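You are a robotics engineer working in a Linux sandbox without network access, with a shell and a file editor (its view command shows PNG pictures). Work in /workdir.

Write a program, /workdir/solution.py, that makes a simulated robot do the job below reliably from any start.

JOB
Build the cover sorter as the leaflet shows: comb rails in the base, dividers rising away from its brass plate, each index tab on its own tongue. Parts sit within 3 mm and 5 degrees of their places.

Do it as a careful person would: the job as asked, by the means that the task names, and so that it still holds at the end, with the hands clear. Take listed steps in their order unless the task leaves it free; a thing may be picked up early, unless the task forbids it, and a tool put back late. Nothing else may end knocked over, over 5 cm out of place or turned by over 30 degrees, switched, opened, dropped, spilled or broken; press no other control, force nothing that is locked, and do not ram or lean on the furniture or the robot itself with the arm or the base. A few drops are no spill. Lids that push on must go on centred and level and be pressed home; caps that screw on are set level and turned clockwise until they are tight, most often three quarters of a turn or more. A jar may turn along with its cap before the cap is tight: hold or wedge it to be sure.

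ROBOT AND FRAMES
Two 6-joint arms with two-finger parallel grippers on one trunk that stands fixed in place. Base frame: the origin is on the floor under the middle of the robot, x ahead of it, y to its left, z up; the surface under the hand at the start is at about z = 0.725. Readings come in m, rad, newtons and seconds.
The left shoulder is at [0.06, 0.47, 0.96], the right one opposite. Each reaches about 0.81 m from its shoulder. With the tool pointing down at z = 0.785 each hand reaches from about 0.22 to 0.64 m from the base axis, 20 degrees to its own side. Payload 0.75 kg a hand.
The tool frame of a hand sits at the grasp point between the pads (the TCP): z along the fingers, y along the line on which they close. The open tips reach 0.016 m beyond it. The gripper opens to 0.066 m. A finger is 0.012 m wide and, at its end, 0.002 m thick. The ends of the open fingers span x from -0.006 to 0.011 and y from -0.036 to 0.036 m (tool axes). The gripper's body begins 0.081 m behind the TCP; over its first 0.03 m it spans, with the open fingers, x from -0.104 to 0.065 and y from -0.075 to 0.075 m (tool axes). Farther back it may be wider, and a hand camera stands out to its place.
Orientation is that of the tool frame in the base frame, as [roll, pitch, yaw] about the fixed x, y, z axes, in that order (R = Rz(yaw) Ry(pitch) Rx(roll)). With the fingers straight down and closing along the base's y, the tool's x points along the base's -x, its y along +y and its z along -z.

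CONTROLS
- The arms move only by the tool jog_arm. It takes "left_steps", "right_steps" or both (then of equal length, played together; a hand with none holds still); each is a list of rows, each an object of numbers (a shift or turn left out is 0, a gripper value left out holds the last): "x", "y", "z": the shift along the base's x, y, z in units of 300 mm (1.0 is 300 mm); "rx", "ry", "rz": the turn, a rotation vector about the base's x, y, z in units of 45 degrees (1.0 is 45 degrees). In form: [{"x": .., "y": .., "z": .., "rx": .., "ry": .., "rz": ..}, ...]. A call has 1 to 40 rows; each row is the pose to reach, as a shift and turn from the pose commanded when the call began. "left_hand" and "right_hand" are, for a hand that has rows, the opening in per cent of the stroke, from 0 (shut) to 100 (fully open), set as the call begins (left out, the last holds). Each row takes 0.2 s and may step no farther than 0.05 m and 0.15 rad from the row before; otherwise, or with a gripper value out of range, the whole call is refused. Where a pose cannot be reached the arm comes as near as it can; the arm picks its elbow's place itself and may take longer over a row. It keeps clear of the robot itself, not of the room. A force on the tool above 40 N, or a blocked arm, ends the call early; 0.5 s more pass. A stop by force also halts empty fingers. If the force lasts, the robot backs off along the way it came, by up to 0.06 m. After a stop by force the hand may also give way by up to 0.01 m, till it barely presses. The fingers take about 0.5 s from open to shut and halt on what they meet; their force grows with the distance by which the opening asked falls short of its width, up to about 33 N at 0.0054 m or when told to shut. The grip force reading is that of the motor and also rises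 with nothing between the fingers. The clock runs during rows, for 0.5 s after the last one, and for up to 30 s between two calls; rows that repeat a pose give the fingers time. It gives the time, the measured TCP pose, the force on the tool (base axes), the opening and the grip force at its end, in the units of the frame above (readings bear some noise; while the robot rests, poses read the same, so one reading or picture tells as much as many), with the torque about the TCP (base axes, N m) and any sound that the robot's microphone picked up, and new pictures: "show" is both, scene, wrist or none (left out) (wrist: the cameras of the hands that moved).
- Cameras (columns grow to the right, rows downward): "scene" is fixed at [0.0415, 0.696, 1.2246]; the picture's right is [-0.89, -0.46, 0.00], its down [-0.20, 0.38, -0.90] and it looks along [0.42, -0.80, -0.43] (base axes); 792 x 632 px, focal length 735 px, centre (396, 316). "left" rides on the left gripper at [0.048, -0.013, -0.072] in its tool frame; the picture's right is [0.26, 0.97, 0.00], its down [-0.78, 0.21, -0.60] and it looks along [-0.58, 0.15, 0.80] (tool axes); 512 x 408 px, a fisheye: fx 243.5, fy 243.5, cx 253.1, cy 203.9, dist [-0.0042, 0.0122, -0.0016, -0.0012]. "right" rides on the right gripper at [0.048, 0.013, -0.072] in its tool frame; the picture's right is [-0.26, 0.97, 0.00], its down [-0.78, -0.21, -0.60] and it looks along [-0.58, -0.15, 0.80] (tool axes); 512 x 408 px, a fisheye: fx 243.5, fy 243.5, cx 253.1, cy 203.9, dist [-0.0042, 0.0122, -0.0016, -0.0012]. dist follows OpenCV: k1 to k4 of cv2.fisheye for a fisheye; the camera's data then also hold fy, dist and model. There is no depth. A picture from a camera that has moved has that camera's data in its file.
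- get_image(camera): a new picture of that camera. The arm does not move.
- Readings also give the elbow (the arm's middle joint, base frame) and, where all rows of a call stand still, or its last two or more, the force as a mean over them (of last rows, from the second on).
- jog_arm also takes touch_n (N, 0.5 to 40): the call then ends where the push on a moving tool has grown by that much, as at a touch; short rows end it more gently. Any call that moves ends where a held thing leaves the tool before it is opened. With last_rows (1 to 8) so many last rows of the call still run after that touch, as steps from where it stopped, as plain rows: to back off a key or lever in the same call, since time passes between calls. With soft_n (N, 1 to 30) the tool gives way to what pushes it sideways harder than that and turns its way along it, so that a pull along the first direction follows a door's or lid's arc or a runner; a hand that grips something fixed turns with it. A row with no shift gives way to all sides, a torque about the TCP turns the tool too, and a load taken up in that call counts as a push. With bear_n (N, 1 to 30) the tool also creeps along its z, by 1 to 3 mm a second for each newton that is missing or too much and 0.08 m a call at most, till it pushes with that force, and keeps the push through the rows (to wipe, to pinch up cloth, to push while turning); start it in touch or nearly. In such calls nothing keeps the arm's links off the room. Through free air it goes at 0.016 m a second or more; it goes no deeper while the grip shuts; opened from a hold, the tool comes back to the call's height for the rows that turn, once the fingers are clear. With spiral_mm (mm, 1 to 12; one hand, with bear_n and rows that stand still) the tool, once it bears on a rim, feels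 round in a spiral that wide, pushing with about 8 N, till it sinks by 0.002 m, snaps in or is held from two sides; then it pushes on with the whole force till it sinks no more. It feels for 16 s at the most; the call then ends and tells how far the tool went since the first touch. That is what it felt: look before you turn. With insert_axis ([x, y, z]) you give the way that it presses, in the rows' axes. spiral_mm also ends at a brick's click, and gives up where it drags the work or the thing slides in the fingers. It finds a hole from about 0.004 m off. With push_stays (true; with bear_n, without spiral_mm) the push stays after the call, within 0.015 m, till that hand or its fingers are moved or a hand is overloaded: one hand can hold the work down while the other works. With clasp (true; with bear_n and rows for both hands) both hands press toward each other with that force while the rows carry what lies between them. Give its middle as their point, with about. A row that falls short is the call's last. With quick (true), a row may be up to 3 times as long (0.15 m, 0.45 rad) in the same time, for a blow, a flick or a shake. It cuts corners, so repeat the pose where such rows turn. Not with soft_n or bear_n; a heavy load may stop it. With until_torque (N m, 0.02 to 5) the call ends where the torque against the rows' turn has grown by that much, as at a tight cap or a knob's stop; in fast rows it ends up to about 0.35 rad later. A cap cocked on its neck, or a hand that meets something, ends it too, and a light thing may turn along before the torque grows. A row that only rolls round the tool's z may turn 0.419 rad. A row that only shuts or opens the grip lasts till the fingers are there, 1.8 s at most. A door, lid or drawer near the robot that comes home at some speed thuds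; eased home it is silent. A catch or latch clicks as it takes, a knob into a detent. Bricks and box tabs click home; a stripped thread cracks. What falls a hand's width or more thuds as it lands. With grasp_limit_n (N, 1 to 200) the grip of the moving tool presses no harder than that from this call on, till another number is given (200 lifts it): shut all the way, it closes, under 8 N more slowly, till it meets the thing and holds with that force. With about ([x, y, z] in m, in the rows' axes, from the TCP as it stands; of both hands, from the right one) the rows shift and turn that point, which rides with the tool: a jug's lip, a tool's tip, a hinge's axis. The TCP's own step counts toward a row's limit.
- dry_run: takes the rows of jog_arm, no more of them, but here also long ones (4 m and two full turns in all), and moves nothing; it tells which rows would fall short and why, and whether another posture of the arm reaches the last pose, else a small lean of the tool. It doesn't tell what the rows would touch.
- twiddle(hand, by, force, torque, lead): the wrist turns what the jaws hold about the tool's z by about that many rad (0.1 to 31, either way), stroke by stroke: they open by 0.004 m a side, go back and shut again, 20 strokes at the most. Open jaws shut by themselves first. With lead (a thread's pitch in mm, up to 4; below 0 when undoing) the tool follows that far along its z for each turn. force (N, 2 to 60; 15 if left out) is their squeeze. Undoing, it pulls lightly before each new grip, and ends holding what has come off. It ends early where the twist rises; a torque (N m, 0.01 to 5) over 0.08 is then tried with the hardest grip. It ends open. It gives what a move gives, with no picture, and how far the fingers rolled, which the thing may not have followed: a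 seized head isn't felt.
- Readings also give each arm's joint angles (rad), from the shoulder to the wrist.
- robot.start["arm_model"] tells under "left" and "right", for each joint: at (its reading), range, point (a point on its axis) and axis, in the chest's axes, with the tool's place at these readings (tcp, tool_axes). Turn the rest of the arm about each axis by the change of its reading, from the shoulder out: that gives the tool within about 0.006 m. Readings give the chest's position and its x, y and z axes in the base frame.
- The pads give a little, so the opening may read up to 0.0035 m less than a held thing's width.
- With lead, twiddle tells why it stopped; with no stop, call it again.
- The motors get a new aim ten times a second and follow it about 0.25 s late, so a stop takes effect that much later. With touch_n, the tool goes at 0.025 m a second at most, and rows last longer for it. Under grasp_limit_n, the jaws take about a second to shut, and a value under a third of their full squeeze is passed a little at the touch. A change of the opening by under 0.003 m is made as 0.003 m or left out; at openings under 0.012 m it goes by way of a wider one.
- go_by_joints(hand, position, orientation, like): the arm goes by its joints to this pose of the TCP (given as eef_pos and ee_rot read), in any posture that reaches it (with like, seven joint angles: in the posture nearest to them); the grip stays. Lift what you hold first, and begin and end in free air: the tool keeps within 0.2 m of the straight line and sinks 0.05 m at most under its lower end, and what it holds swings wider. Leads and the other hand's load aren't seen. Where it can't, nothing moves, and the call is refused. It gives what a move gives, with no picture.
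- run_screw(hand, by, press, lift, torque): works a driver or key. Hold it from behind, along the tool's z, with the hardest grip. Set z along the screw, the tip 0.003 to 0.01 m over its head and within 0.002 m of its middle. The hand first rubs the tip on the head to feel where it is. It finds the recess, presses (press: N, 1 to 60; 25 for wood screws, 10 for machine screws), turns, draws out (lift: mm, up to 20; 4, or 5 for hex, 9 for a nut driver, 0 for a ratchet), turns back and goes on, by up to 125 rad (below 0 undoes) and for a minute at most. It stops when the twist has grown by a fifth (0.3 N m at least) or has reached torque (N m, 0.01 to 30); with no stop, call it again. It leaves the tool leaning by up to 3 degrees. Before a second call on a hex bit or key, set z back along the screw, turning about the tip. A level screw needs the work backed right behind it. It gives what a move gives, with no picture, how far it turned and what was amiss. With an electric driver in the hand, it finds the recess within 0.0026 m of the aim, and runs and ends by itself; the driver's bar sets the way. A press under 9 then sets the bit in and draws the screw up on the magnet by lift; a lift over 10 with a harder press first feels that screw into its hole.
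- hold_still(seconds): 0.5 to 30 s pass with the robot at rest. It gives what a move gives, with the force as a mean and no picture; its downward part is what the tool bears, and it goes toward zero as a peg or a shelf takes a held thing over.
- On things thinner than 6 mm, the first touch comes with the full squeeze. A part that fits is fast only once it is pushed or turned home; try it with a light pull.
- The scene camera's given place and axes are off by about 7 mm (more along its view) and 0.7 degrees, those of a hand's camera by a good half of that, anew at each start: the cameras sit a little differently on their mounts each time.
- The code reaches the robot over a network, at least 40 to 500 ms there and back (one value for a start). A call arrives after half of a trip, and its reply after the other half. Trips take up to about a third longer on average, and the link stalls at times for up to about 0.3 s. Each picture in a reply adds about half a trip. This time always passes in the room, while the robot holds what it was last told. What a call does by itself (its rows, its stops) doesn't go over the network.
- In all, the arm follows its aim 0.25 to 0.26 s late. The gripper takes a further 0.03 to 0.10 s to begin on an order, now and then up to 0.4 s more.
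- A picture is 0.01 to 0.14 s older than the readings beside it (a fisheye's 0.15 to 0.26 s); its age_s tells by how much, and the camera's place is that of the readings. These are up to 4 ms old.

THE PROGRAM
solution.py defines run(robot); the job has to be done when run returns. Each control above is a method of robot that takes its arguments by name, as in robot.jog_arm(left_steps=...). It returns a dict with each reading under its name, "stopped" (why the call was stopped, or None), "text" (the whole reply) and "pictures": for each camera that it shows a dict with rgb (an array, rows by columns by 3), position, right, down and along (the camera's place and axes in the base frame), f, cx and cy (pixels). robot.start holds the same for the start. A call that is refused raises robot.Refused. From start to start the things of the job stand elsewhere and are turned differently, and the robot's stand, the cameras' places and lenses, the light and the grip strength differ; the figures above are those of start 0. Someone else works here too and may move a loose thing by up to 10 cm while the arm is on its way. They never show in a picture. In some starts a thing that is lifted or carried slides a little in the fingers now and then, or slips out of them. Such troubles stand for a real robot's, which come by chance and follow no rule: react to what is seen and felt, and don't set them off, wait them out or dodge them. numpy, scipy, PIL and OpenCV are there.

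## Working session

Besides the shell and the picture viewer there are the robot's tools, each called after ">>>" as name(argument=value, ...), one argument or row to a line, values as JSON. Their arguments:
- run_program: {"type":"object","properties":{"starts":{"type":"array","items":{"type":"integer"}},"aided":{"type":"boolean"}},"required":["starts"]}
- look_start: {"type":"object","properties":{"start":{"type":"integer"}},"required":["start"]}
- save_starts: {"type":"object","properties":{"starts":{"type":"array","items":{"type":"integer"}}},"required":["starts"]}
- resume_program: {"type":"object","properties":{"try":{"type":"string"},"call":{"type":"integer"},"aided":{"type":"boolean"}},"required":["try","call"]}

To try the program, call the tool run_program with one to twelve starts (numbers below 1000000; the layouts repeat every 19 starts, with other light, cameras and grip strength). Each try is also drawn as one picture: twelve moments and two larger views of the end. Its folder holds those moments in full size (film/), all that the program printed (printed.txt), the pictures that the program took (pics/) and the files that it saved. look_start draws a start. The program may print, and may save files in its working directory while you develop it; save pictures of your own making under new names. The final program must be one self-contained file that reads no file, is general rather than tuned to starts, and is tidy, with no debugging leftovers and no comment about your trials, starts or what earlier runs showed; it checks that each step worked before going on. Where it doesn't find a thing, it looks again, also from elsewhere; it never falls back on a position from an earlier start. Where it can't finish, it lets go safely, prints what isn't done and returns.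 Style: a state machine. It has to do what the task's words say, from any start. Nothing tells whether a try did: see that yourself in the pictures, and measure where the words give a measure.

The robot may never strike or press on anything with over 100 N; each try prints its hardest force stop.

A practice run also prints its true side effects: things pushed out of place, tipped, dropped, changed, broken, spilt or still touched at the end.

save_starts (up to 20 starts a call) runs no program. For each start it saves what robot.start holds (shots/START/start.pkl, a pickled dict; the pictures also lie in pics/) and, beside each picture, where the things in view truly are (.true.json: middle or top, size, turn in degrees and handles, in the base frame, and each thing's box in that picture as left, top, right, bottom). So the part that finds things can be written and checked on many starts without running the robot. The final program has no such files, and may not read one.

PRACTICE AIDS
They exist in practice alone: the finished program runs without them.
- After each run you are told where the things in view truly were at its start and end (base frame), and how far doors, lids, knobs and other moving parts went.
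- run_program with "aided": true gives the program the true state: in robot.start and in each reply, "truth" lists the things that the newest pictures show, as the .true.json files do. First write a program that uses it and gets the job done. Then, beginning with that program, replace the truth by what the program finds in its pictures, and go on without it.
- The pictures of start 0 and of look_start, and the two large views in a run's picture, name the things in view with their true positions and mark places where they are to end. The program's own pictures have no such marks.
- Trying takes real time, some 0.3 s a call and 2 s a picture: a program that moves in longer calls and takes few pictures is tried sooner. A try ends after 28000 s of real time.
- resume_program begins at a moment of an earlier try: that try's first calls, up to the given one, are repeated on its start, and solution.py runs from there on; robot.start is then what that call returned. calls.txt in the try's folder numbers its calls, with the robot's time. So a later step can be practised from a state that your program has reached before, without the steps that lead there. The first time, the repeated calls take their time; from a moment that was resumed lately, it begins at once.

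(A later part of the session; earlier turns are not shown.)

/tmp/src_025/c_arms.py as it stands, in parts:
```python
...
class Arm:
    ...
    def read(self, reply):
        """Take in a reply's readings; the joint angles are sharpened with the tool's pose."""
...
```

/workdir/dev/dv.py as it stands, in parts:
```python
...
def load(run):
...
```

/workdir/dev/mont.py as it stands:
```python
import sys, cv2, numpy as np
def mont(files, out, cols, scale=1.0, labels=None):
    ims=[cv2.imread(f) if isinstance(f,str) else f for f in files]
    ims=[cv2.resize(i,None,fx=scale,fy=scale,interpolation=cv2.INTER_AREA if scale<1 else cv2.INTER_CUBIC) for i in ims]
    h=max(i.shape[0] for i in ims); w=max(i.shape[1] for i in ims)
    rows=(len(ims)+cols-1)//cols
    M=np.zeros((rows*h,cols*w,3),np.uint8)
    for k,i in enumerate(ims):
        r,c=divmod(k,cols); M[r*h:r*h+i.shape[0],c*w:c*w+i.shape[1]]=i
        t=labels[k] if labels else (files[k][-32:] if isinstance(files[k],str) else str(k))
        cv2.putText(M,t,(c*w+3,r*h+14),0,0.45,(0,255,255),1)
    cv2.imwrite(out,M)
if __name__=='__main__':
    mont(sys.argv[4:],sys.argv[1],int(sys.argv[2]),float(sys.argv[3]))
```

```bash
cd /workdir; cat src/j_scout.py src/k_seating.py
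```

```text
# --------------------------------------------------------------------------------------
# Scouting: pictures from above, and the kit found in them
# --------------------------------------------------------------------------------------
# Where each hand looks from: x, y, z, and the heading and lean of the tool in degrees.
LOOKOUTS = {
    "left": ((0.34, 0.06, 1.04, 180, -8), (0.27, 0.12, 1.02, 180, 5), (0.42, 0.16, 1.03, 180, -20),
             (0.48, 0.32, 1.03, 180, -20), (0.38, 0.36, 1.03, 180, -5)),
    "right": ((0.36, -0.10, 1.06, 180, -8), (0.38, -0.26, 1.08, 180, -8), (0.42, -0.26, 1.08, 90, 0)),
}
GOOD_FIT, FAIR_FIT = 0.62, 0.5
BRASS_HALF_WIDTH = 0.035
TAB_MARKS = ((TAB_SIZE[1] / 2, 0.019, EY), (-TAB_SIZE[1] / 2, 0.019, -EY), (0, 0, -EZ))


class Scout:
    def __init__(self, station, kit):
        self.station, self.world, self.kit = station, station.world, kit
        self.shots = []
        self.rounds = 0
        self.least_fit = GOOD_FIT

    def _keep(self, shot):
        """What the hand holds will have moved on by the time the picture is searched."""
        held = self.station.held_by(shot.hand)
        shot.picture.blot([transform(inverse(shot.camera.pose()), body.corners()) for body in held])
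        self.shots.append(shot)

    def survey(self):
        """Take new pictures of the table, each round from somewhat other places."""
        self.shots = []
        for hand in self.station.hands:
            self.station.make_way_for(hand)
            for *place, heading, lean in LOOKOUTS[hand.name]:
                x, y, turn = self.world.random.uniform(-1, 1, 3) * min(self.rounds, 1)
                tool = tool_pose(place + 0.03 * np.array((x, y, 0)), np.radians(heading + 25 * turn), np.radians(lean))
                if hand.arm.leeway(hand.arm.solve(tool)) > 0:
                    self.station.travel(hand, tool, opening=None if self.station.held_by(hand) else FULL_OPENING)
                    self._keep(self.station.shoot(hand))
        self.rounds += 1

    def look_closer(self, point, direction, distance=0.22):
        """Add a near shot of a point, from about this direction."""
        station = self.station
        hand, tool = station.planner.viewpoint([hand for hand in station.hands if not station.held_by(hand)], point, direction, distance)
        if hand is not None:
            station.make_way_for(hand)
            station.travel(hand, tool, opening=FULL_OPENING)
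            self._keep(station.look(hand))

    def _best_shots(self, body, count):
        """The shots that show the most of a body's edges."""
        def shown(shot):
            picture = shot.placed()
            pixels, seen = picture.view(transform(body.pose(), body.shape.points[::8]))
            return seen.sum() / np.linalg.norm(body.pose()[:3, 3] - picture.eye[:3, 3])

        return sorted(self.shots, key=shown, reverse=True)[:count]

    def review(self, bodies):
        """What has been found tells more exactly from where each picture was taken."""
        for shot in self._best_shots(bodies[0], len(self.shots)):
            self.station.study([shot], [body for body in self.station.nearby(shot) if body.root() in bodies])

    def _fit(self, body, shots, doubt=None):
        """The share of the edges of a body, and of what rides on it, that these shots bear out."""
        shares, counts = np.array([self.station.study([shot], [], {body: doubt}, 0.4)[body] for shot in shots]).T
        return shares @ counts / max(counts.sum(), 1)

    def _still_there(self, body):
        return body.present and self._settle(body, [partial(self._fit, body, self._best_shots(body, 3), NUDGED)])

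    def _settle(self, body, trials):
        """Keep the best of some trials, each of which sets a body down and returns how well it fits."""
        before, was_present, best = self.world.snapshot(), body.present, (self.least_fit, None)
        body.present = True
        for trial in trials:
            best = max(best, (trial(), self.world.snapshot()), key=lambda outcome: outcome[0])
            self.world.restore(before)
        self.world.restore(best[1] or before)
        body.present = was_present or best[1] is not None
        return best[1] is not None

    def _try_at(self, body, place, spreads):
        self.world.put(body, place, None, spreads)
        return self._fit(body, self._best_shots(body, 3))

    def _try_base_in(self, shot, place):
        """The place is trusted as the camera saw it, wherever that camera truly was."""
        base = self.kit.base
        with self.station.back_at(shot):
            self.world.put(base, inverse(shot.picture.eye) @ place, shot.camera, (0.012, 0.012, 0.04, 0.1, 0.1, 0.06))
            self.world.attach(base, None)
        self.world.impose(base, None, upright(*base.pose()[:2, 3], TABLE_Z, yaw_of(base.pose())), on_table(1, 1))
        return self._fit(base, [shot] + [other for other in self._best_shots(base, 3) if other is not shot][:2])

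    def find_base(self):
        """A base that was known before is taken to have turned by less than a quarter turn."""
        base, found = self.kit.base, []
        if not self._still_there(base):
            template, yaws = self.kit.template(base), yaw_of(base.pose()) + np.arange(-np.pi / 2, np.pi / 2, 0.05)
            for shot in self.shots:
                found += [(score, shot, place) for score, place in Overview([shot.placed()]).match(template, yaws, 2)]
            found.sort(key=lambda match: -match[0])
            if not self._settle(base, [partial(self._try_base_in, shot, place) for _, shot, place in found[:5]]):
                return False
        self.review([base])
        return True

    def _brass(self, side):
        """The evidence that the middle of the base's front or back is yellower than its flanks."""
        along = np.linspace(-0.09, 0.09, 61)
        middle, flanks = np.abs(along) < BRASS_HALF_WIDTH - 0.006, np.abs(along) > BRASS_HALF_WIDTH + 0.007
        face = np.array([(x, side * (BASE_SIZE[1] / 2 + 0.001), z) for z in (0.006, 0.012) for x in along])
        evidence = 0.0
        for shot in self.shots:
            picture = shot.placed()
            pixels, seen = picture.view(transform(self.kit.base.pose(), face), self.world.solids())
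            on_plate, beside = seen & np.tile(middle, 2), seen & np.tile(flanks, 2)
            if on_plate.sum() > 10 and beside.sum() > 10:
                run, rise = pixels[31] - pixels[29], pixels[91] - pixels[30]
                expected = min(0.26, 0.07 + 0.1 * abs(np.linalg.det((run, rise))) / np.linalg.norm(run))
                yellow = picture.lookup(picture.tints(), pixels) @ (-0.55, -1)
                evidence += (np.median(yellow[on_plate]) - np.median(yellow[beside]) - expected / 2) * expected / 0.055 ** 2
        return evidence

    def find_front(self):
        """Turn the base's frame so that the brass plate is at its front; look closer till that is plain."""
        base, looks = self.kit.base, Counter()
        while True:
            evidence = {side: self._brass(side) for side in (-1, 1)}
            if abs(evidence[-1] - evidence[1]) > 10 or sum(looks.values()) == 4:
                break
            side = min(evidence, key=lambda side: (looks[side], side * base.pose()[0, 1]))
            looks[side] += 1
            self.look_closer(transform(base.pose(), (0, side * (BASE_SIZE[1] / 2 + 0.002), BASE_SIZE[2] / 2)),
                             base.pose()[:3, :3] @ (0, side, 0.9))
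        if evidence[1] > evidence[-1]:
            self.world.turn_frame(base, EITHER_WAY[1])
        return abs(evidence[-1] - evidence[1]) > 4

    def _overview(self, sought):
        return Overview([shot.placed() for shot in self.shots], [body for body in self.world.solids() if not body.rides_on(sought)])

    def find_rack(self, rack):
        if self._still_there(rack):
            return True
        matches = self._overview(rack).match(self.kit.template(rack), np.arange(0, 2 * np.pi, 0.05), 8)
        return self._settle(rack, [partial(self._try_at, rack, place, on_table(0.005, 0.04)) for _, place in matches])

    def _colour_of(self, body):
        """The colour that a block's faces clearly show, if any."""
        points, normals = body.shape.face_points()
        votes = Counter()
        for shot in self._best_shots(body, 3):
            picture, placed = shot.placed(), transform(body.pose(), points)
            pixels, seen = picture.view(placed, self.world.solids())
            to_eye = transform(inverse(body.pose()), picture.eye[:3, 3]) - points
            weights = seen * np.maximum(0, (to_eye * normals).sum(axis=1)) / np.linalg.norm(to_eye, axis=1) ** 3
            votes.update({colour: weights @ picture.likeness(colour, pixels) for colour in ("table", *TAB_COLOURS[1:])})
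        (colour, most), (_, second) = votes.most_common(2)
        return colour if most > 1.15 * second else None

    def _try_part_at(self, part, place, spreads):
        fit = self._try_at(part.body, place, spreads)
        return fit if not part.is_tab or self._colour_of(part.body) == part.colour else 0.0

    def _tab_matches(self, tab):
        """Places that look like a tab; one that was lost may also be lying, and is likelier near where it was."""
        overview, lost = self._overview(tab.body), tab.lost_at is not None
        matches = [(score - lost * 0.3 * np.linalg.norm((place - tab.body.pose())[:2, 3]), place) for lying in {False, lost}
                   for score, place in overview.match(tab_template(tab.colour, lying), np.arange(0, np.pi, 0.15), 6)]
        matches.sort(key=lambda match: -match[0])
        return [place for score, place in matches if score > matches[0][0] - 0.2]

    def find_tab(self, tab):
        if self._still_there(tab.body):
            return True
        self.world.attach(tab.body, None)
        found = self._settle(tab.body, [partial(self._try_part_at, tab, place, on_table(0.003, 0.15)) for place in self._tab_matches(tab)])
        if tab.body.present:
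            tab.place = Place(None, tab.body.pose())
        return found

    def _fallen(self, part, near, count=6000):
        """Guesses at how a part lies: a tab anyhow, where its colour is; a plate the more astray the farther it fell."""
        random, shape = self.world.random, part.body.shape
        if part.is_tab:
            points = random.choice([place[:3, 3] for place in [near] + self._tab_matches(part)], count)
            return tumbled(shape, shape.bounds.mean(axis=0), points, 0.012 * random.standard_normal((count, 3)),
                           random.uniform(0, np.pi, count), random.choice((0, np.pi / 2), count), random.choice(LEVELS[:2], count))
        astray = max(1.0, (near[2, 3] - TABLE_Z - 0.03) / 0.04)
        return tumbled(shape, np.zeros(3), near[:3, 3], astray * random.standard_t(3, (count, 3)) * (0.005, 0.018, 0),
                       yaw_of(near) + 0.05 * astray * random.standard_t(2, count),
                       np.clip(random.uniform(-2, 2, count) * astray, -np.pi / 2, np.pi / 2), random.choice(LEVELS[::2], count))

    def _search_near(self, part, near):
        """Look closely from all round; the seats thereabouts and the likeliest ways to lie compete."""
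        body, known, first = part.body, self.world.solids(), len(self.shots)
        point = np.r_[near[:2, 3], TABLE_Z + body.shape.bounds[1, 2] / 2]
        for angle in self.world.random.uniform(0, np.pi) + np.arange(3) * 2 * np.pi / 3:
            self.look_closer(point, np.array((np.cos(angle), np.sin(angle), 1.2)), 0.2 + 0.3 * part.span)
        remainders = [Remainder(shot.placed(), known, part.colour) for shot in self.shots[first:] or self.shots]
        turns = (0.03, 0.03, 0.03) if part.is_tab else (0.03, 0.015, 0.015)
        trials = [partial(self._try_part_at, part, place, (0.002, 0.002, 0.002, *turns))
                  for place in likeliest_poses(body.shape, self._fallen(part, near), remainders, known, self.world.random)]
        trials += [partial(self._try_part_at, part, seat.pose() @ turn, (0.001 + 0.04 * part.span, 0.001, 0.001, *np.multiply(turns, 0.5)))
                   for seat, turn in product([part.home] + self.kit.free_seats(part), EITHER_WAY)
                   if np.linalg.norm(seat.pose()[:2, 3] - point[:2]) < 0.07]
        return self._settle(body, trials)

    def _marks(self, body, place):
        """How uneven a tab looks where, at this pose, it would have its lettering and its socket."""
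        total = 0.0
        for shot, (y, z, normal) in product(self._best_shots(body, 3), TAB_MARKS):
            picture, line = shot.placed(), transform(place, [(x, y, z) for x in np.linspace(-0.012, 0.012, 25)])
            pixels, seen = picture.view(line, self.world.solids())
            to_eye = picture.eye[:3, 3] - line[12]
            facing = place[:3, :3] @ normal @ to_eye / np.linalg.norm(to_eye)
            unevenness = np.log(picture.lookup(picture.features[..., 0], pixels) + 20).std()
            total += seen.all() * max(0.0, facing - 0.2) * (min(unevenness, 0.15) - 0.04)
        return total

    def find_lost(self, part):
        """Search where a part was last known to be, and for a tab also where there is its colour.

        Glare washes edges out, so each search in vain makes the next one a little less strict.
        """
        hints = [] if part.lost_at is None else [part.lost_at]
        if part.is_tab:
            matches = self._tab_matches(part)
            hints = matches[:1] + hints + matches[1:2]
        found = any(self._search_near(part, near) for near in hints)
        self.least_fit = GOOD_FIT if found else max(FAIR_FIT, self.least_fit - 0.02)
        if not found:
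            return False
        if part.is_tab:
            flipped = part.body.pose() @ pose(EZ * TAB_SIZE[2], rotation(EX * np.pi))
            self.world.put(part.body, max(part.body.pose(), flipped, key=partial(self._marks, part.body)), None, np.repeat((0.001, 0.03), 3))
        self.kit.regain(part)
        return True


# --------------------------------------------------------------------------------------
# Seating: a held part is lined up by eye, lowered, and lifted and tried again where it catches
# --------------------------------------------------------------------------------------
HOME = 0.002


class Seating:
    """The lead foot is the one on the camera's side; offsets and heights are that foot's, from its goal.

    They count in a seat's own axes, and on a plain spot in the room's.
    """

    def __init__(self, station, part, move):
        self.station, self.world, self.part, self.move, self.hand = station, station.world, part, move, move.hand
        self.side = np.sign(inverse(part.body.local)[0, 0]) or 1.0
        self.foot = pose(EX * self.side * part.span / 2, None if move.place.depth else move.goal()[:3, :3].T)

    def offset(self):
        """The lead foot's offset along and across the part, its height, and the other foot's."""
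        seen = inverse(self.move.goal() @ self.foot) @ self.part.body.pose() @ self.foot
        return np.r_[seen[:3, 3] * (self.side, 1, 1), transform(seen, -2 * self.foot[:3, 3])[2]]

    def wanted(self, along, across, height, trailing=None):
        tilt = 0 if trailing is None else self.side * (trailing - height) / self.part.span
        return self.move.goal() @ self.foot @ pose((along * self.side, across, height), rotation(EY * tilt)) @ inverse(self.foot)

    def bring(self, place, step=0.004, **options):
        self.station.guide(self.hand, place @ inverse(self.part.body.local), step, **options)

    def look(self):
        """The part may have slid in the fingers, and what it goes into may have been nudged."""
        needed, doubts, place = {self.part.body: in_own_axes(self.part.body.local, IN_HAND)}, {}, self.move.place
        if place.parent is not None:
            needed[place.parent.root()] = NUDGED
            self.world.loosen(place.parent.root(), on_table(0.0002, 0.0007))
            for body in [place.parent] * (place.parent.parent is not None) + [body for body, _ in place.supports]:
                self.world.loosen(body, (0.0001, 0.0001, 0, 0.004, 0, 0))
                doubts[body] = LEANING
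        self.station.look(self.hand, needed, doubts)

    def line_up(self, along, across, height, trailing=None, within=0.0005, rounds=5):
        """Correct by the readings until the lead foot is where it is wanted."""
        for _ in range(rounds):
            place = self.wanted(along, across, height, trailing)
            off = inverse(place @ self.foot) @ self.part.body.pose() @ self.foot
            if np.abs(off[:2, 3]).max() < within and abs(off[2, 3]) < 0.002 and abs(yaw_of(off)) * self.part.span < 3 * within:
                return
            self.bring(place)

    def lower(self, along, across, height, trailing=None, stride=0.004):
        """Go down in strides for as long as the part follows."""
        level = self.offset()[2]
        rise = 0 if trailing is None else trailing - height
        while level > height + 1e-4:
            level = max(height, level - stride)
            self.bring(self.wanted(along, across, level, level + rise if rise else None), 0.002, steady=True)
            if self.offset()[2] > level + 0.0035:
                return False
        return True

    @staticmethod
    def dither(attempt):
        """Offsets along and across that try the aim first, and then wind outward round it."""
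        return 0.0009 * np.sqrt(max(attempt - 1, 0)) * np.array((1.3 * np.sin(2.4 * attempt), np.cos(2.4 * attempt)))

    def is_home(self, stalls):
        """A part that keeps stopping at much the same height is given the benefit of the doubt."""
        return self.offset()[2:].max() < HOME + 0.001 * np.clip(stalls, 0, 2)

    def seat_rail(self):
        """One corner goes into the groove first, and is pushed to the groove's end; then the rail is levelled."""
        gate, rise = GROOVE_DEPTH, 0.009
        self.line_up(-0.003, 0, gate + 0.008, gate + 0.008 + rise, 0.001)
        for attempt in range(12):
            across = self.dither(attempt)[1]
            self.look()
            self.line_up(-0.003, across, gate + 0.002, gate + 0.002 + rise)
            self.lower(-0.003, across, 0.002, 0.002 + rise)
            self.look()
            if self.offset()[2] < gate - 0.003:
                for along in (0.0005, 0.002):
                    self.bring(self.wanted(along, 0, 0.001, 0.001 + rise), 0.001, steady=True)
                for trailing in (0.006, 0.002, -0.002, -0.002):
                    self.bring(self.wanted(0.001, 0, min(trailing, -0.001), trailing), 0.002, steady=True)
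                self.look()
                if self.is_home(attempt):
                    return
            self.bring(self.wanted(-0.002, 0, gate + 0.005, gate + 0.005 + rise))
        raise Trouble("the rail does not go into its groove")

    def seat_plainly(self, gates):
        """Level through each gate in turn. What sticks beyond the last one is eased up and lowered again, then drawn out."""
        self.line_up(0, 0, gates[0] + 0.008, None, 0.001)
        attempts = dict.fromkeys(gates + (0.0,), 0)
        while max(attempts.values()) < 14:
            self.look()
            if self.is_home(attempts[0.0] - 1):
                return
            height = self.offset()[2:].max()
            gate = max((gate for gate in gates if height > gate - 0.003), default=0.0 if attempts[0.0] < 3 else gates[-1])
            along, across = self.dither(attempts[gate])
            attempts[gate] += 1
            if gate:
                self.line_up(along, across, 0.003 + (np.clip(height, gate, gate + 0.008) if attempts[gate] > 1 else gate))
            else:
                self.line_up(0, 0, height + 0.002, rounds=2)
            if not gate or self.lower(along, across, gate - 0.007):
                floor = 0.0005 - 0.001 * attempts[0.0] if self.part.is_tab else -0.002
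                self.lower(0, 0, max([other + 0.004 for other in gates if other < gate], default=floor))
            if self.offset()[2:].max() > HOME:
                self.hand.drive.relax()
        raise Trouble(f"the {self.part.body.name} does not go in")

    def right_divider(self):
        """A divider that was pushed aslant stays so; the tab on it serves as a handle to set it upright."""
        above_slots = self.move.place.local[2, 3] - 1.5 * SLOT_DEPTH
        self.line_up(0, above_slots * self.move.goal()[2, 1], 0.001, None, 0.001, 3)

    def set_down(self):
        self.line_up(0, 0, 0.005, None, 0.002)
        self.lower(0, 0, -0.003, None, 0.003)
```

```bash
cd /workdir; cat src/l_builder.py; cat dev/trace.py; cat dev/logwrap.py
```

```text
# --------------------------------------------------------------------------------------
# The job, as a state machine
# --------------------------------------------------------------------------------------
TRIES_PER_PART, TRIES_TO_PUT_AWAY = 14, 4


class State(Enum):
    SURVEY = auto()
    SEARCH = auto()
    SITE = auto()
    CHOOSE = auto()
    APPROACH = auto()
    GRASP = auto()
    SLIDE = auto()
    LIFT = auto()
    CARRY = auto()
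    SEAT = auto()
    RELEASE = auto()
    INSPECT = auto()
    RECOVER = auto()
    REPLAN = auto()
    LET_GO = auto()
    FINISH = auto()
    DONE = auto()


AFTER_TROUBLE = {State.RECOVER: State.LET_GO, State.LET_GO: State.FINISH, State.FINISH: State.DONE}


class Builder:
    """Each state is a method that returns the next state; one that meets trouble leads to RECOVER.

    Every move of a part and every trouble with it uses up one of its tries.
    """

    def __init__(self, robot):
        self.station = Station(robot)
        self.world, self.planner = self.station.world, self.station.planner
        self.kit = Kit(self.world)
        self.scout = Scout(self.station, self.kit)
        self.part = self.move = self.lost = None
        self.tries = Counter()
        self.front_known = self.stuck = False
        self.slides_left = 4

    def run(self):
        state = State.SURVEY
        while state is not State.DONE:
            try:
                state = getattr(self, state.name.lower())()
            except (Trouble, self.station.robot.Refused) as trouble:
                print(f"{state.name.lower()}: {trouble}")
                self.lost = getattr(trouble, "lost", None)
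                self.tries[self.part] += 1
                state = AFTER_TROUBLE.get(state, State.RECOVER)
        for part in self.kit.to_do():
            print(f"not done: the {part.body.name} is not in its place")

    def holding(self):
        return self.move is not None and self.part.body.parent is self.move.hand

    def take_up(self, part, move):
        """Go in for a move, if a hand can make it and the part has tries left."""
        self.part, self.move = part, move if move.hand and self.tries[part] < TRIES_PER_PART else None
        self.tries[part] += self.move is not None
        return self.move is not None

    def map_table(self):
        self.planner.tabletop = Tabletop([shot.placed() for shot in self.scout.shots], self.world.solids())

    def survey(self):
        """Find the kit, or check that it is still where it was."""
        kit, scout, station = self.kit, self.scout, self.station
        before = kit.base.pose()
        scout.survey()
        if not scout.find_base():
            raise Trouble("the base is not found")
        if self.stuck or not np.allclose(before, kit.base.pose(), atol=0.015):
            self.slides_left = 4
        for rack in kit.racks:
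            if not scout.find_rack(rack) and not rack.present and kit.plates_in(rack):
                raise Trouble(f"the {rack.name} is not found")
            scout.review([rack])
        unseen = [tab for tab in kit.loose_tabs() if not scout.find_tab(tab)]
        scout.review(self.world.solids())
        for tab in unseen:
            scout.find_tab(tab)
        self.map_table()
        station.study([station.shoot_scene()], [], {station.scene: None}, least=0.4)
        self.front_known = self.front_known or scout.find_front()
        if not self.front_known:
            raise Trouble("the brass plate is not found")
        return State.REPLAN if self.holding() else State.SEARCH

    def search(self):
        """Look closer for each part that was lost or has not been found."""
        for part in self.kit.in_order():
            if not part.body.present:
                if not self.scout.find_lost(part):
                    raise Trouble(f"the {part.body.name} is not found")
                self.map_table()
        return State.SITE

    def site(self):
        """Move tabs out of the way, and slide the base to where the arms reach all its seats."""
        kit, planner = self.kit, self.planner
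        if self.slides_left:
            site = choose_site(kit, planner, 0.0 if self.stuck else 1.2 if kit.plates_in(kit.base) else 0.6)
            for tab in kit.loose_tabs():
                if tab_in_the_way(kit, planner, tab, site) and self.take_up(tab, move_aside(kit, planner, tab, site)):
                    return State.APPROACH
            self.slides_left, self.stuck = self.slides_left - 1, False
            if not np.allclose(site, kit.base.pose()) and self.take_up(kit.board, slide_toward(kit, planner, site)):
                return State.APPROACH
        self.slides_left = 0
        return State.CHOOSE

    def choose(self):
        """The next part's next move. One that has toppled may have to be laid elsewhere before it can be stood up."""
        kit, planner = self.kit, self.planner
        if not kit.to_do():
            return State.INSPECT
        part = kit.to_do()[0]
        spots = planner.spots(planner.obstacles([part.body])) if part.is_tab else []
        move = planner.next_move(part, [part.home], kit.free_seats(part), spots)
        if move.hand is None and part.body.pose()[2, 2] < 0.5:
            move = planner.next_move(part, spots[:8] or [part.home] + kit.free_seats(part), [], kit.beds(part, spots))
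        if not self.take_up(part, move):
            self.stuck = True
            raise Trouble(f"the {part.body.name} cannot be brought to its place")
        return State.APPROACH

    def approach(self):
        station, hand, body, grip = self.station, self.move.hand, self.part.body, self.move.grip
        needed = {body: IN_SEAT, body.root(): in_own_axes(body.root().pose(), on_table(0.004, 0.03))}
        station.make_way_for(hand)
        station.descend_on(body.root(), hand, body.pose() @ grip.take @ pose(-EZ * STAND_OFF), opening=grip.taking)
        station.look(hand, needed)
        near = grip.take @ pose(-EZ * (0.025 if grip.gap > NARROW_GAP else 0.01))
        station.guide(hand, body.pose() @ near)
        station.look(hand, needed)
        for _ in range(3):
            if abs((inverse(hand.pose()) @ body.pose() @ near)[1, 3]) > 0.0008:
                station.guide(hand, body.pose() @ near)
        take = pose(-EZ * 0.002 * (grip.cost >= AWKWARD and not self.part.is_tab)) @ body.pose() @ grip.take
        station.guide(hand, take, 0.005)
        for _ in range(2):
            if np.linalg.norm((hand.pose() - take)[:3, 3]) > 0.002:
                station.guide(hand, take, steady=True)
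        return State.GRASP

    def grasp(self):
        hand, body, grip = self.move.hand, self.part.body, self.move.grip
        hand.drive.relax(opening=0.0, hold=3)
        if not -0.0036 < hand.arm.opening - grip.width < 0.002:
            raise Trouble(f"the {body.name} is not between the fingers")
        if self.part is self.kit.board:
            return State.SLIDE
        self.world.attach(body, hand)
        self.world.loosen(body, in_own_axes(body.local, GRASP_SPREAD))
        self.world.loosen(body, in_own_axes(body.pose(), on_table(0.0, 0.3 * self.part.is_tab)))
        for _ in range(2):
            self.world.impose(hand, body, grip.tool, (1, 0.0003, 1, 0.005, 1, 0.005))
        return State.LIFT

    def slide(self):
        station, hand, base, site = self.station, self.move.hand, self.kit.base, self.move.goal()
        tool = inverse(base.pose()) @ hand.pose()
        for number, place in enumerate(between(base.pose(), site, 0.008, 0.03) + [site] * 2):
            station.guide(hand, place @ tool, 0.003, steady=True)
            if number % 3 == 2:
                self.track_base(tool)
        hand.drive.relax()
        self.track_base(tool)
        hand.drive.relax(opening=self.move.grip.leaving, hold=3)
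        station.guide(hand, hand.pose() @ pose(-EZ * STAND_OFF))
        self.world.loosen(base, NUDGED)
        station.look(hand, {base: NUDGED})
        return State.SITE

    def track_base(self, tool):
        hand, base = self.move.hand, self.kit.base
        yaw = yaw_of(base.pose())
        middle = hand.pose()[:3, 3] - rotation(EZ * yaw) @ tool[:3, 3]
        self.world.put(base, upright(*middle[:2], TABLE_Z, yaw), None, (0.004, 0.006, 0.001, 0.01, 0.01, 0.05))
        self.station.look(hand, {base: NUDGED})

    def look_at_held(self):
        self.station.look(self.move.hand, {self.part.body: in_own_axes(self.part.body.local, IN_HAND)})

    def lift(self):
        hand, depth, self.part.place = self.move.hand, self.part.place.depth, None
        self.station.guide(hand, pose(EZ * (depth + HOVER)) @ hand.pose(), 0.005)
        self.look_at_held()
        return State.CARRY

    def carry(self):
        place = self.move.place
        above = pose(EZ * (place.depth + HOVER)) @ self.move.goal()
        self.station.descend_on(place.parent and place.parent.root(), self.move.hand, above @ inverse(self.part.body.local))
        Seating(self.station, self.part, self.move).look()
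        return State.SEAT

    def seat(self):
        seating, place = Seating(self.station, self.part, self.move), self.move.place
        if not place.depth:
            seating.set_down()
        elif self.part in self.kit.rails and place.parent is self.kit.base:
            seating.seat_rail()
        else:
            seating.seat_plainly((place.depth, place.depth / 2) if place.supports else (place.depth,))
            if self.part.is_tab:
                seating.right_divider()
        return State.RELEASE

    def release(self):
        hand, part, place = self.move.hand, self.part, self.move.place
        loose = in_own_axes(self.move.goal(), on_table(0.003, 0.1))
        hand.drive.relax()
        hand.drive.relax(opening=self.move.grip.leaving, hold=3)
        self.kit.rest(part, place, part.play if place.depth else loose, self.move.turn)
        self.station.guide(hand, hand.pose() @ pose(-EZ * STAND_OFF), 0.006)
        self.station.look(hand, {part.body: IN_SEAT if place.depth else loose})
        if place is part.home and not self.kit.sits(part):
            raise Trouble(f"the {part.body.name} does not sit right")
        return State.SITE

    def inspect(self):
        """Look at the sorter from both sides; each part has to be seen in its place."""
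        station, base, reports = self.station, self.kit.base, []
        for hand in station.hands:
            _, tool = self.planner.viewpoint([hand], transform(base.pose(), EZ * 0.16), np.array((-0.3, hand.arm.side, 1.5)), 0.18)
            if tool is not None:
                station.make_way_for(hand)
                station.travel(hand, tool)
                reports.append(station.look(hand, {base: NUDGED}, {part.body: IN_SEAT for part in self.kit.in_order()}).report)
        for body in (part.body for part in self.kit.in_order()):
            if max((report[body][0] for report in reports if report[body][1] >= 2 * FEWEST_POINTS), default=1) < 0.4:
                raise Trouble(f"the {body.name} is not seen in its place", body)
        return State.CHOOSE if self.kit.to_do() else State.FINISH

    def recover(self):
        """Forget where a lost thing was, and get the hand clear, with its part if it still has it."""
        kit, hand, lost = self.kit, self.move and self.move.hand, self.lost
        if self.holding() and hand.arm.opening < 0.002:
            lost = self.part.body
        elif self.holding() and lost is self.part.body:
            self.world.loosen(lost, 3 * in_own_axes(lost.local, IN_HAND))
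            lost = None
        if lost in (kit.base, *kit.racks):
            lost.present = False
        elif lost is not None:
            kit.lose(next(part for part in kit.in_order() if part.body is lost))
        elif hand is not None:
            shun(self.move.grip, self.part.grips)
        if hand is not None and hand.pose()[2, 3] < TABLE_Z + 0.25:
            if self.holding():
                hand.drive.back_off(EZ * (self.part.home.depth + HOVER))
            else:
                hand.drive.back_off(np.zeros(3), opening=hand.arm.opening + LEAVING_GAP, hold=3)
                hand.drive.back_off(-STAND_OFF * hand.pose()[:3, 2])
        return State.SURVEY if self.tries[self.part] < TRIES_PER_PART + TRIES_TO_PUT_AWAY * self.holding() else State.LET_GO

    def replan(self):
        """Go on with the part that is in the hand, or put it away where that is out of reach or keeps failing."""
        part, move, obstacles = self.part, self.move, self.planner.obstacles([self.part.body])
        self.look_at_held()
        away = self.kit.free_seats(part) + (self.planner.spots(obstacles) if part.is_tab else [])
        targets = [(move.place, move.turn, 0.6 * self.tries[part])] + [target for place in away for target in place.targets(EASY)]
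        held = Grip(inverse(part.body.local), move.grip.width, 0.0)
        best = self.planner.best_move([held], {move.hand: np.zeros(1)}, targets, obstacles)
        if best.hand is None:
            raise Trouble(f"there is no place for the {part.body.name}")
        move.place, move.turn = best.place, best.turn
        return State.CARRY

    def let_go(self):
        """A part that could not be put away is lowered till it nearly touches something, and left there."""
        if self.holding():
            station, hand = self.station, self.move.hand
            points, obstacles = station.outline(hand), self.planner.obstacles([self.part.body])
            station.travel(hand, pose(EX * max(0, self.planner.tabletop.edge + 0.12 - hand.pose()[0, 3])) @ hand.pose())
            tools = np.array([pose(-EZ * drop) @ hand.pose() for drop in np.arange(0, 0.4, 0.002)])
            station.guide(hand, tools[np.argmax(self.planner.clearance(tools, points, obstacles) < 0)])
            hand.drive.relax(opening=self.move.grip.leaving, hold=3)
            self.kit.lose(self.part)
            station.guide(hand, hand.pose() @ pose(-EZ * STAND_OFF))
        return State.FINISH

    def finish(self):
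        for hand in self.station.hands:
            self.station.park(hand)
        return State.DONE


def run(robot):
    Builder(robot).run()


# ---- dev tracing ----
TR=[]; STOP_AFTER=globals().get('STOP_AFTER'); EV=[]
def _note(st,*a): TR.append('%d %.0f '%(len(getattr(st.robot,'log',[]))-1,st.reply.get('clock',0))+' '.join(str(x) for x in a))
def _mm(v): return '['+' '.join('%.1f'%(1000*x) for x in v)+']'
def _truth_err(st,body,ref):
    """estimate minus truth of a body's centre relative to a reference body, in the body's axes"""
    T=st.reply.get('truth')
    if not T or ref is None: return ''
    def pick(b):
        c=transform(b.pose(),b.shape.bounds.mean(axis=0)); key='base' if b.name=='base' else b.name.split()[0] if 'tab' in b.name else 'divider' if 'divider' in b.name else 'rail'
        C=[t for t in T if key in t['name'] and abs(t['size'][2]-np.ptp(b.shape.bounds[:,2]))<0.004+0.2*(key not in('divider',))]
        if not C: return None
        t=min(C,key=lambda t:np.linalg.norm(t['centre']-c)); return c-t['centre']
    a,b=pick(body),pick(ref)
    return '' if a is None or b is None else 'ERR'+_mm((a-b)@body.pose()[:3,:3])
def _wrap_state(name):
    f=getattr(Builder,name)
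    def g(s):
        global _B; _B=s
        try: r=f(s)
        except Exception as e:
            _note(s.station,name.upper(),'TROUBLE',repr(e)); EV.append(TR[-1]); raise
        ex=''
        if name in('choose','site','replan') and r in(State.APPROACH,State.CARRY):
            m=s.move; ex='%s %s grip %s cost %.1f home %s goal %s %.0f'%(s.part.body.name,m.hand.name,_mm(m.grip.tool[:3,3])+str(np.round(m.grip.tool[:3,2],2)),m.cost,m.place is s.part.home,_mm(m.goal()[:3,3]),np.degrees(yaw_of(m.goal())))
        if name in('approach','grasp','lift','carry'):
            o=s.move.grip.tool; d=inverse(o)@inverse(s.part.body.pose())@s.move.hand.pose(); ex='tool off %s %s w %.1f'%(_mm(d[:3,3]),_mm(rotation_vector(d)),1000*s.move.hand.arm.opening)
        if name in('slide','survey'): ex='base %s %.1f'%(_mm(s.kit.base.pose()[:3,3]),np.degrees(yaw_of(s.kit.base.pose())))
        if name=='release' and s.move.place.parent is not None:
            d=inverse(s.part.place.local)@s.part.body.local; ex='rest %s %s %s'%(_mm(d[:3,3]),_mm(rotation_vector(d)),_truth_err(s.station,s.part.body,s.kit.base))
        _note(s.station,name.upper(),'->',r.name,ex)
        if name=='choose' and STOP_AFTER and STOP_AFTER(s): return State.DONE
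        return r
    setattr(Builder,name,g)
for _s in State:
    if hasattr(Builder,_s.name.lower()): _wrap_state(_s.name.lower())
_bring=Seating.bring
def _b(s,place,*a,**k):
    _bring(s,place,*a,**k); g=inverse(s.move.goal()); w=transform(g@place,s.foot[:3,3])-s.foot[:3,3]; d=inverse(place)@s.part.body.pose()
    _note(s.station,'   steady' if k.get('steady') else '   bring ',_mm(w*(s.side,1,1)),'got',_mm(s.offset()),'rot',_mm(rotation_vector(d)))
Seating.bring=_b
_slook=Seating.look
def _l(s,*a,**k):
    r=_slook(s,*a,**k); _note(s.station,'   look -> ',_mm(s.offset()),'yaw %.1f'%(1000*yaw_of(inverse(s.move.goal())@s.part.body.pose())),'sd',_mm(s.world.spread(s.part.body,s.move.place.parent)),_truth_err(s.station,s.part.body,_B.kit.base)); return r
Seating.look=_l
def _short(b): return b.name.replace('divider ','d').replace(' tab','').replace('comb ','').replace(' rack','R')
_lf=World._likeliest_fit; _FITS=[]
def _lf2(s,views,piece,frame,spreads):
    r=_lf(s,views,piece,frame,spreads)
    if r[1] and frame.name!='fingers': _FITS.append('%s%s:'%(_short(frame),'!' if r[2].any() else '')+'+'.join('%s%d/%d'%('s'*(x.camera.parent is None),100*x.agreement.mean(),len(x.pixels)) for x in r[1]))
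    return r
World._likeliest_fit=_lf2
_study=Station.study
def _st(s,shots,bodies,doubts=None,least=0.5):
    _FITS.clear(); r=_study(s,shots,bodies,doubts,least)
    if least==0.5 or shots[0].hand is None: _note(s,'      fit',' '.join(_FITS))
    return r
Station.study=_st
_tb_=Builder.track_base
def _t(s,*a):
    _tb_(s,*a); _note(s.station,'   base',_mm(s.kit.base.pose()[:3,3]),'%.1f'%np.degrees(yaw_of(s.kit.base.pose())),'hand',_mm(s.move.hand.pose()[:3,3]),'w %.1f'%(1000*s.move.hand.arm.opening))
Builder.track_base=_t
_sn=Scout._search_near
def _sn2(s,part,near):
    fits=[]; f0=s._try_part_at
    def f(p,place,sp): fits.append(f0(p,place,sp)); return fits[-1]
    s._try_part_at=f
    try: ok=_sn(s,part,near)
    finally: del s._try_part_at
    _note(s.station,'   search',part.body.name,_mm(near[:3,3]),ok,np.round(fits,2),_mm(part.body.pose()[:3,3]),'up',np.round(part.body.pose()[:3,2],2)); return ok
Scout._search_near=_sn2
_run0=run
def run(robot):
    try: _run0(robot)
    finally: open('trace.txt','w').write('\n'.join(TR)+'\n')


import pickle as _pickle, time as _time, traceback as _tb, resource as _res
class _Logged:
    def __init__(s, robot):
        s._r = robot; s.start = robot.start; s.Refused = robot.Refused; s.log = []; s._f = open('log.pkl', 'wb'); s._put(('start', {}, robot.start))
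    def _put(s, e):
        s.log.append(None); r = dict(e[2])
        if r.get('pictures'): r['pictures'] = {c: dict(p, rgb=cv2.imencode('.png', np.ascontiguousarray(p['rgb']), [cv2.IMWRITE_PNG_COMPRESSION, 1])[1]) for c, p in r['pictures'].items()}
        _pickle.dump((e[0], e[1], r), s._f); s._f.flush()
    def __getattr__(s, name):
        f = getattr(s._r, name)
        def call(**k):
            try: r = f(**k)
            except s.Refused as e:
                s._put((name, k, {'refused': str(e)})); raise
            s._put((name, k, r)); return r
        return call
_real_run = run
def run(robot):
    w = _Logged(robot); t0 = _time.time()
    try: _real_run(w)
    except Exception: open('error.txt','w').write(_tb.format_exc()); print(_tb.format_exc()[-160:])
    finally: print('wall %.0f cpu %.0f MB %d' % (_time.time() - t0, _time.process_time(), _res.getrusage(0).ru_maxrss // 1024))
```

```bash
cd /workdir; cat > dev/t40.py <<'E'
# jumps of true positions of things in an aided log
exec(open('/workdir/dev/dv.py').read())
for run in sys.argv[1:]:
    L=load(run); last={}
    print(run)
    for i,e in enumerate(L):
        for t in e[2].get('truth') or []:
            if 'base' in t['name'] or 'rack' in t['name']:
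                c=np.array(t['centre']); k=t['name']
                if k in last and np.linalg.norm(c-last[k][0])>0.004: print('  call',i,k,last[k],c,t['yaw'])
                last[k]=(c,t['yaw'])
    del L
E
OMP_NUM_THREADS=1 python dev/t40.py 025_start6 025_start44 022_start44 023_start6 2>&1 | head -40; sed -n 1,60p runs/025_start6/trace.txt | cut -c1-200 | grep -v "bring\|steady"
```

```text
025_start6
025_start44
022_start44
  call 864 sorter base (array([ 0.403, -0.041,  0.735]), -90.0) [ 0.396 -0.042  0.735] -90.0
  call 865 sorter base (array([ 0.396, -0.042,  0.735]), -90.0) [ 0.391 -0.042  0.735] -91.0
  call 960 sorter base (array([ 0.389, -0.041,  0.735]), -91.0) [ 0.378 -0.035  0.735] -93.0
023_start6
  call 90 sorter base (array([ 0.402, -0.04 ,  0.735]), -90.0) [ 0.373 -0.031  0.735] -90.0
  call 91 sorter base (array([ 0.373, -0.031,  0.735]), -90.0) [ 0.355 -0.026  0.735] -90.0
  call 98 sorter base (array([ 0.355, -0.026,  0.735]), -90.0) [ 0.351 -0.037  0.735] -90.0
  call 99 sorter base (array([ 0.351, -0.037,  0.735]), -90.0) [ 0.344 -0.048  0.735] -89.0
  call 102 sorter base (array([ 0.343, -0.049,  0.735]), -90.0) [ 0.339 -0.054  0.735] -90.0
  call 136 sorter base (array([ 0.336, -0.056,  0.735]), -90.0) [ 0.344 -0.059  0.735] -92.0
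  call 137 sorter base (array([ 0.344, -0.059,  0.735]), -92.0) [ 0.35  -0.058  0.735] -92.0
  call 139 sorter base (array([ 0.351, -0.057,  0.735]), -93.0) [ 0.362 -0.054  0.735] -93.0
  call 140 sorter base (array([ 0.362, -0.054,  0.735]), -93.0) [ 0.366 -0.054  0.735] -93.0
  call 141 sorter base (array([ 0.366, -0.054,  0.735]), -93.0) [ 0.375 -0.055  0.735] -93.0
20 42       fit base:94/227
20 42       fit base:97/193
20 42       fit base:74/203
20 42       fit base:98/178
20 42       fit base:94/96
20 42       fit 
20 42       fit base:74/71
20 42       fit 
20 42       fit railR:70/78 rail:72/98 rail:81/95
20 42       fit railR:95/84 rail:78/92 rail:90/91
20 42       fit railR:97/43 rail:80/86 rail:84/99
20 42       fit railR:95/43 rail:92/79 rail:83/81
20 42       fit railR:100/26 rail:96/53 rail:89/48
20 42       fit 
20 42       fit 
20 42       fit 
20 42       fit drack:89/72 d1:97/67 d2:95/74 d3:98/54 d4:97/70 d5:97/87 d6:98/74 d7:99/102
20 42       fit drack:95/31 d1:97/69 d2:86/108 d3:98/79 d4:98/54 d5:95/113 d6:100/54 d7:98/116
20 42       fit drack:96/60 d1:92/70 d2:91/79 d3:90/77 d4:92/41 d5:92/89 d7:93/75
20 42       fit d2:80/32
20 42       fit 
20 42       fit 
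20 42       fit 
20 42       fit 
20 42       fit base:96/227 railR:70/78 rail:71/98 rail:80/95 d2:80/32 red:86/15 green:93/15 blue:100/15
20 42       fit base:98/193 railR:95/43 drack:94/60 rail:93/78 rail:83/82 d1:91/70 d2:92/78 d3:90/77 d4:92/41 d5:92/89 d7:94/75
20 42       fit base:74/203 railR:95/84 rail:79/92 rail:90/91 orange:86/15 green:100/15 blue:100/15
20 42       fit base:98/178 drack:96/31 d1:98/70 d2:86/108 d3:96/79 d4:100/54 d5:96/113 d6:98/54 d7:98/116
20 42       fit base:94/94 railR:100/26 rail:96/53 rail:87/48 red:87/16 orange:93/15 yellow:86/15 blue:100/13 purple:93/15
20 42       fit railR:97/42 rail:80/86 rail:83/100 red:81/11 orange:80/15 yellow:86/15 green:55/9 blue:93/15 purple:100/13
20 42       fit base:74/71 drack:86/72 d1:97/67 d2:95/74 d3:98/55 d4:97/70 d5:96/87 d6:98/74 d7:99/102
20 42       fit orange:100/13 yellow:93/15 blue:93/15 purple:76/17
21 42       fit camera:s93/2109
23 80       fit base:96/267+s86/390 railR:92/26+s97/46 drack:87/24+s96/148 rail:74/48+s90/105 rail:82/77+s88/192 d1:86/70+s93/133 d2:85/78+s98/111 d3:75/44+s95/157 d4:76/17+s96/145 d5:75/85+s96/164 d6
23 80 SURVEY -> SEARCH base [404.4 -43.1 724.9] -90.6
23 80 SEARCH -> SITE 
23 80 SITE -> CHOOSE 
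23 80 CHOOSE -> APPROACH comb rail left grip [-19.3 0.0 43.4][ 0.34  0.   -0.94] cost 1.8 home False goal [405.3 44.9 736.9] -1
26 100       fit railR:87/456+s84/413 base:100/114+s86/390 drack:s95/148 rail:89/163+s80/139 d1:s92/133 d2:s97/110 d3:s94/157 d4:s96/144 d5:s96/164 d6:s97/168 d7:s96/191 red:77/27+s95/21 yellow:s93/18
28 103       fit railR:87/477+s85/372 base:94/153+s86/390 drack:s95/148 rail:89/166+s85/116 d1:s93/133 d2:s97/110 d3:s96/157 d4:s96/144 d5:s96/164 d6:s97/168 d7:s96/191 red:76/26+s95/21 yellow:s92/18 
34 112 APPROACH -> GRASP tool off [-3.0 0.7 -1.0] [6.8 -1.3 -4.9] w 20.3
35 113 GRASP -> LIFT tool off [-3.1 0.0 -1.6] [0.1 -3.4 -0.1] w 5.3
37 117       fit base:100/158+s87/390 railR:28/60+s98/55 drack:s94/148 rail:89/169+s97/37 d1:s93/133 d2:s97/110 d3:s94/157 d4:s96/144 d5:s96/164 d6:s97/168 d7:s96/191 red:58/29+s99/13 yellow:s80/10 gr
37 117 LIFT -> CARRY tool off [-3.4 -0.0 0.1] [0.8 -4.1 -3.3] w 5.3
40 130       fit railR:96/94+s89/14 drack:93/39+s96/148 rail:89/165+s86/113 d1:81/36+s93/133 d2:s97/111 d3:85/15+s94/157 d4:s97/144 d5:69/30+s97/164 d6:s97/168 d7:s96/191 red:s91/12 orange:s92/13 yell
40 130    look ->  [-2.6 -0.1 24.4 25.1] yaw -2.7 sd [0.3 0.2 0.3 2.8 3.7 1.9] ERR[0.5 0.0 0.8]
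40 130 CARRY -> SEAT tool off [-3.4 -0.1 -0.1] [2.4 -1.8 -4.3] w 5.3
43 134       fit railR:95/107+s92/13 drack:91/35+s95/148 rail:84/151+s89/123 d1:90/38+s92/133 d2:s98/111 d3:81/11+s93/157 d4:s96/144 d5:69/29+s96/164 d6:s97/168 d7:s96/191 red:s90/11 orange:s90/11 yel
43 134    look ->  [-3.1 -0.5 15.0 24.0] yaw -3.9 sd [0.3 0.2 0.3 2.5 3.8 1.7] ERR[0.1 -0.1 0.5]
52 146       fit railR:95/109+s86/15 drack:91/34+s95/148 rail:82/128+s85/121 d1:82/34+s93/133 d2:s98/111 d3:s93/157 d4:s97/144 d5:72/27+s96/164 d6:s97/168 d7:s96/192 orange:s100/9 yellow:s94/18 green:
```

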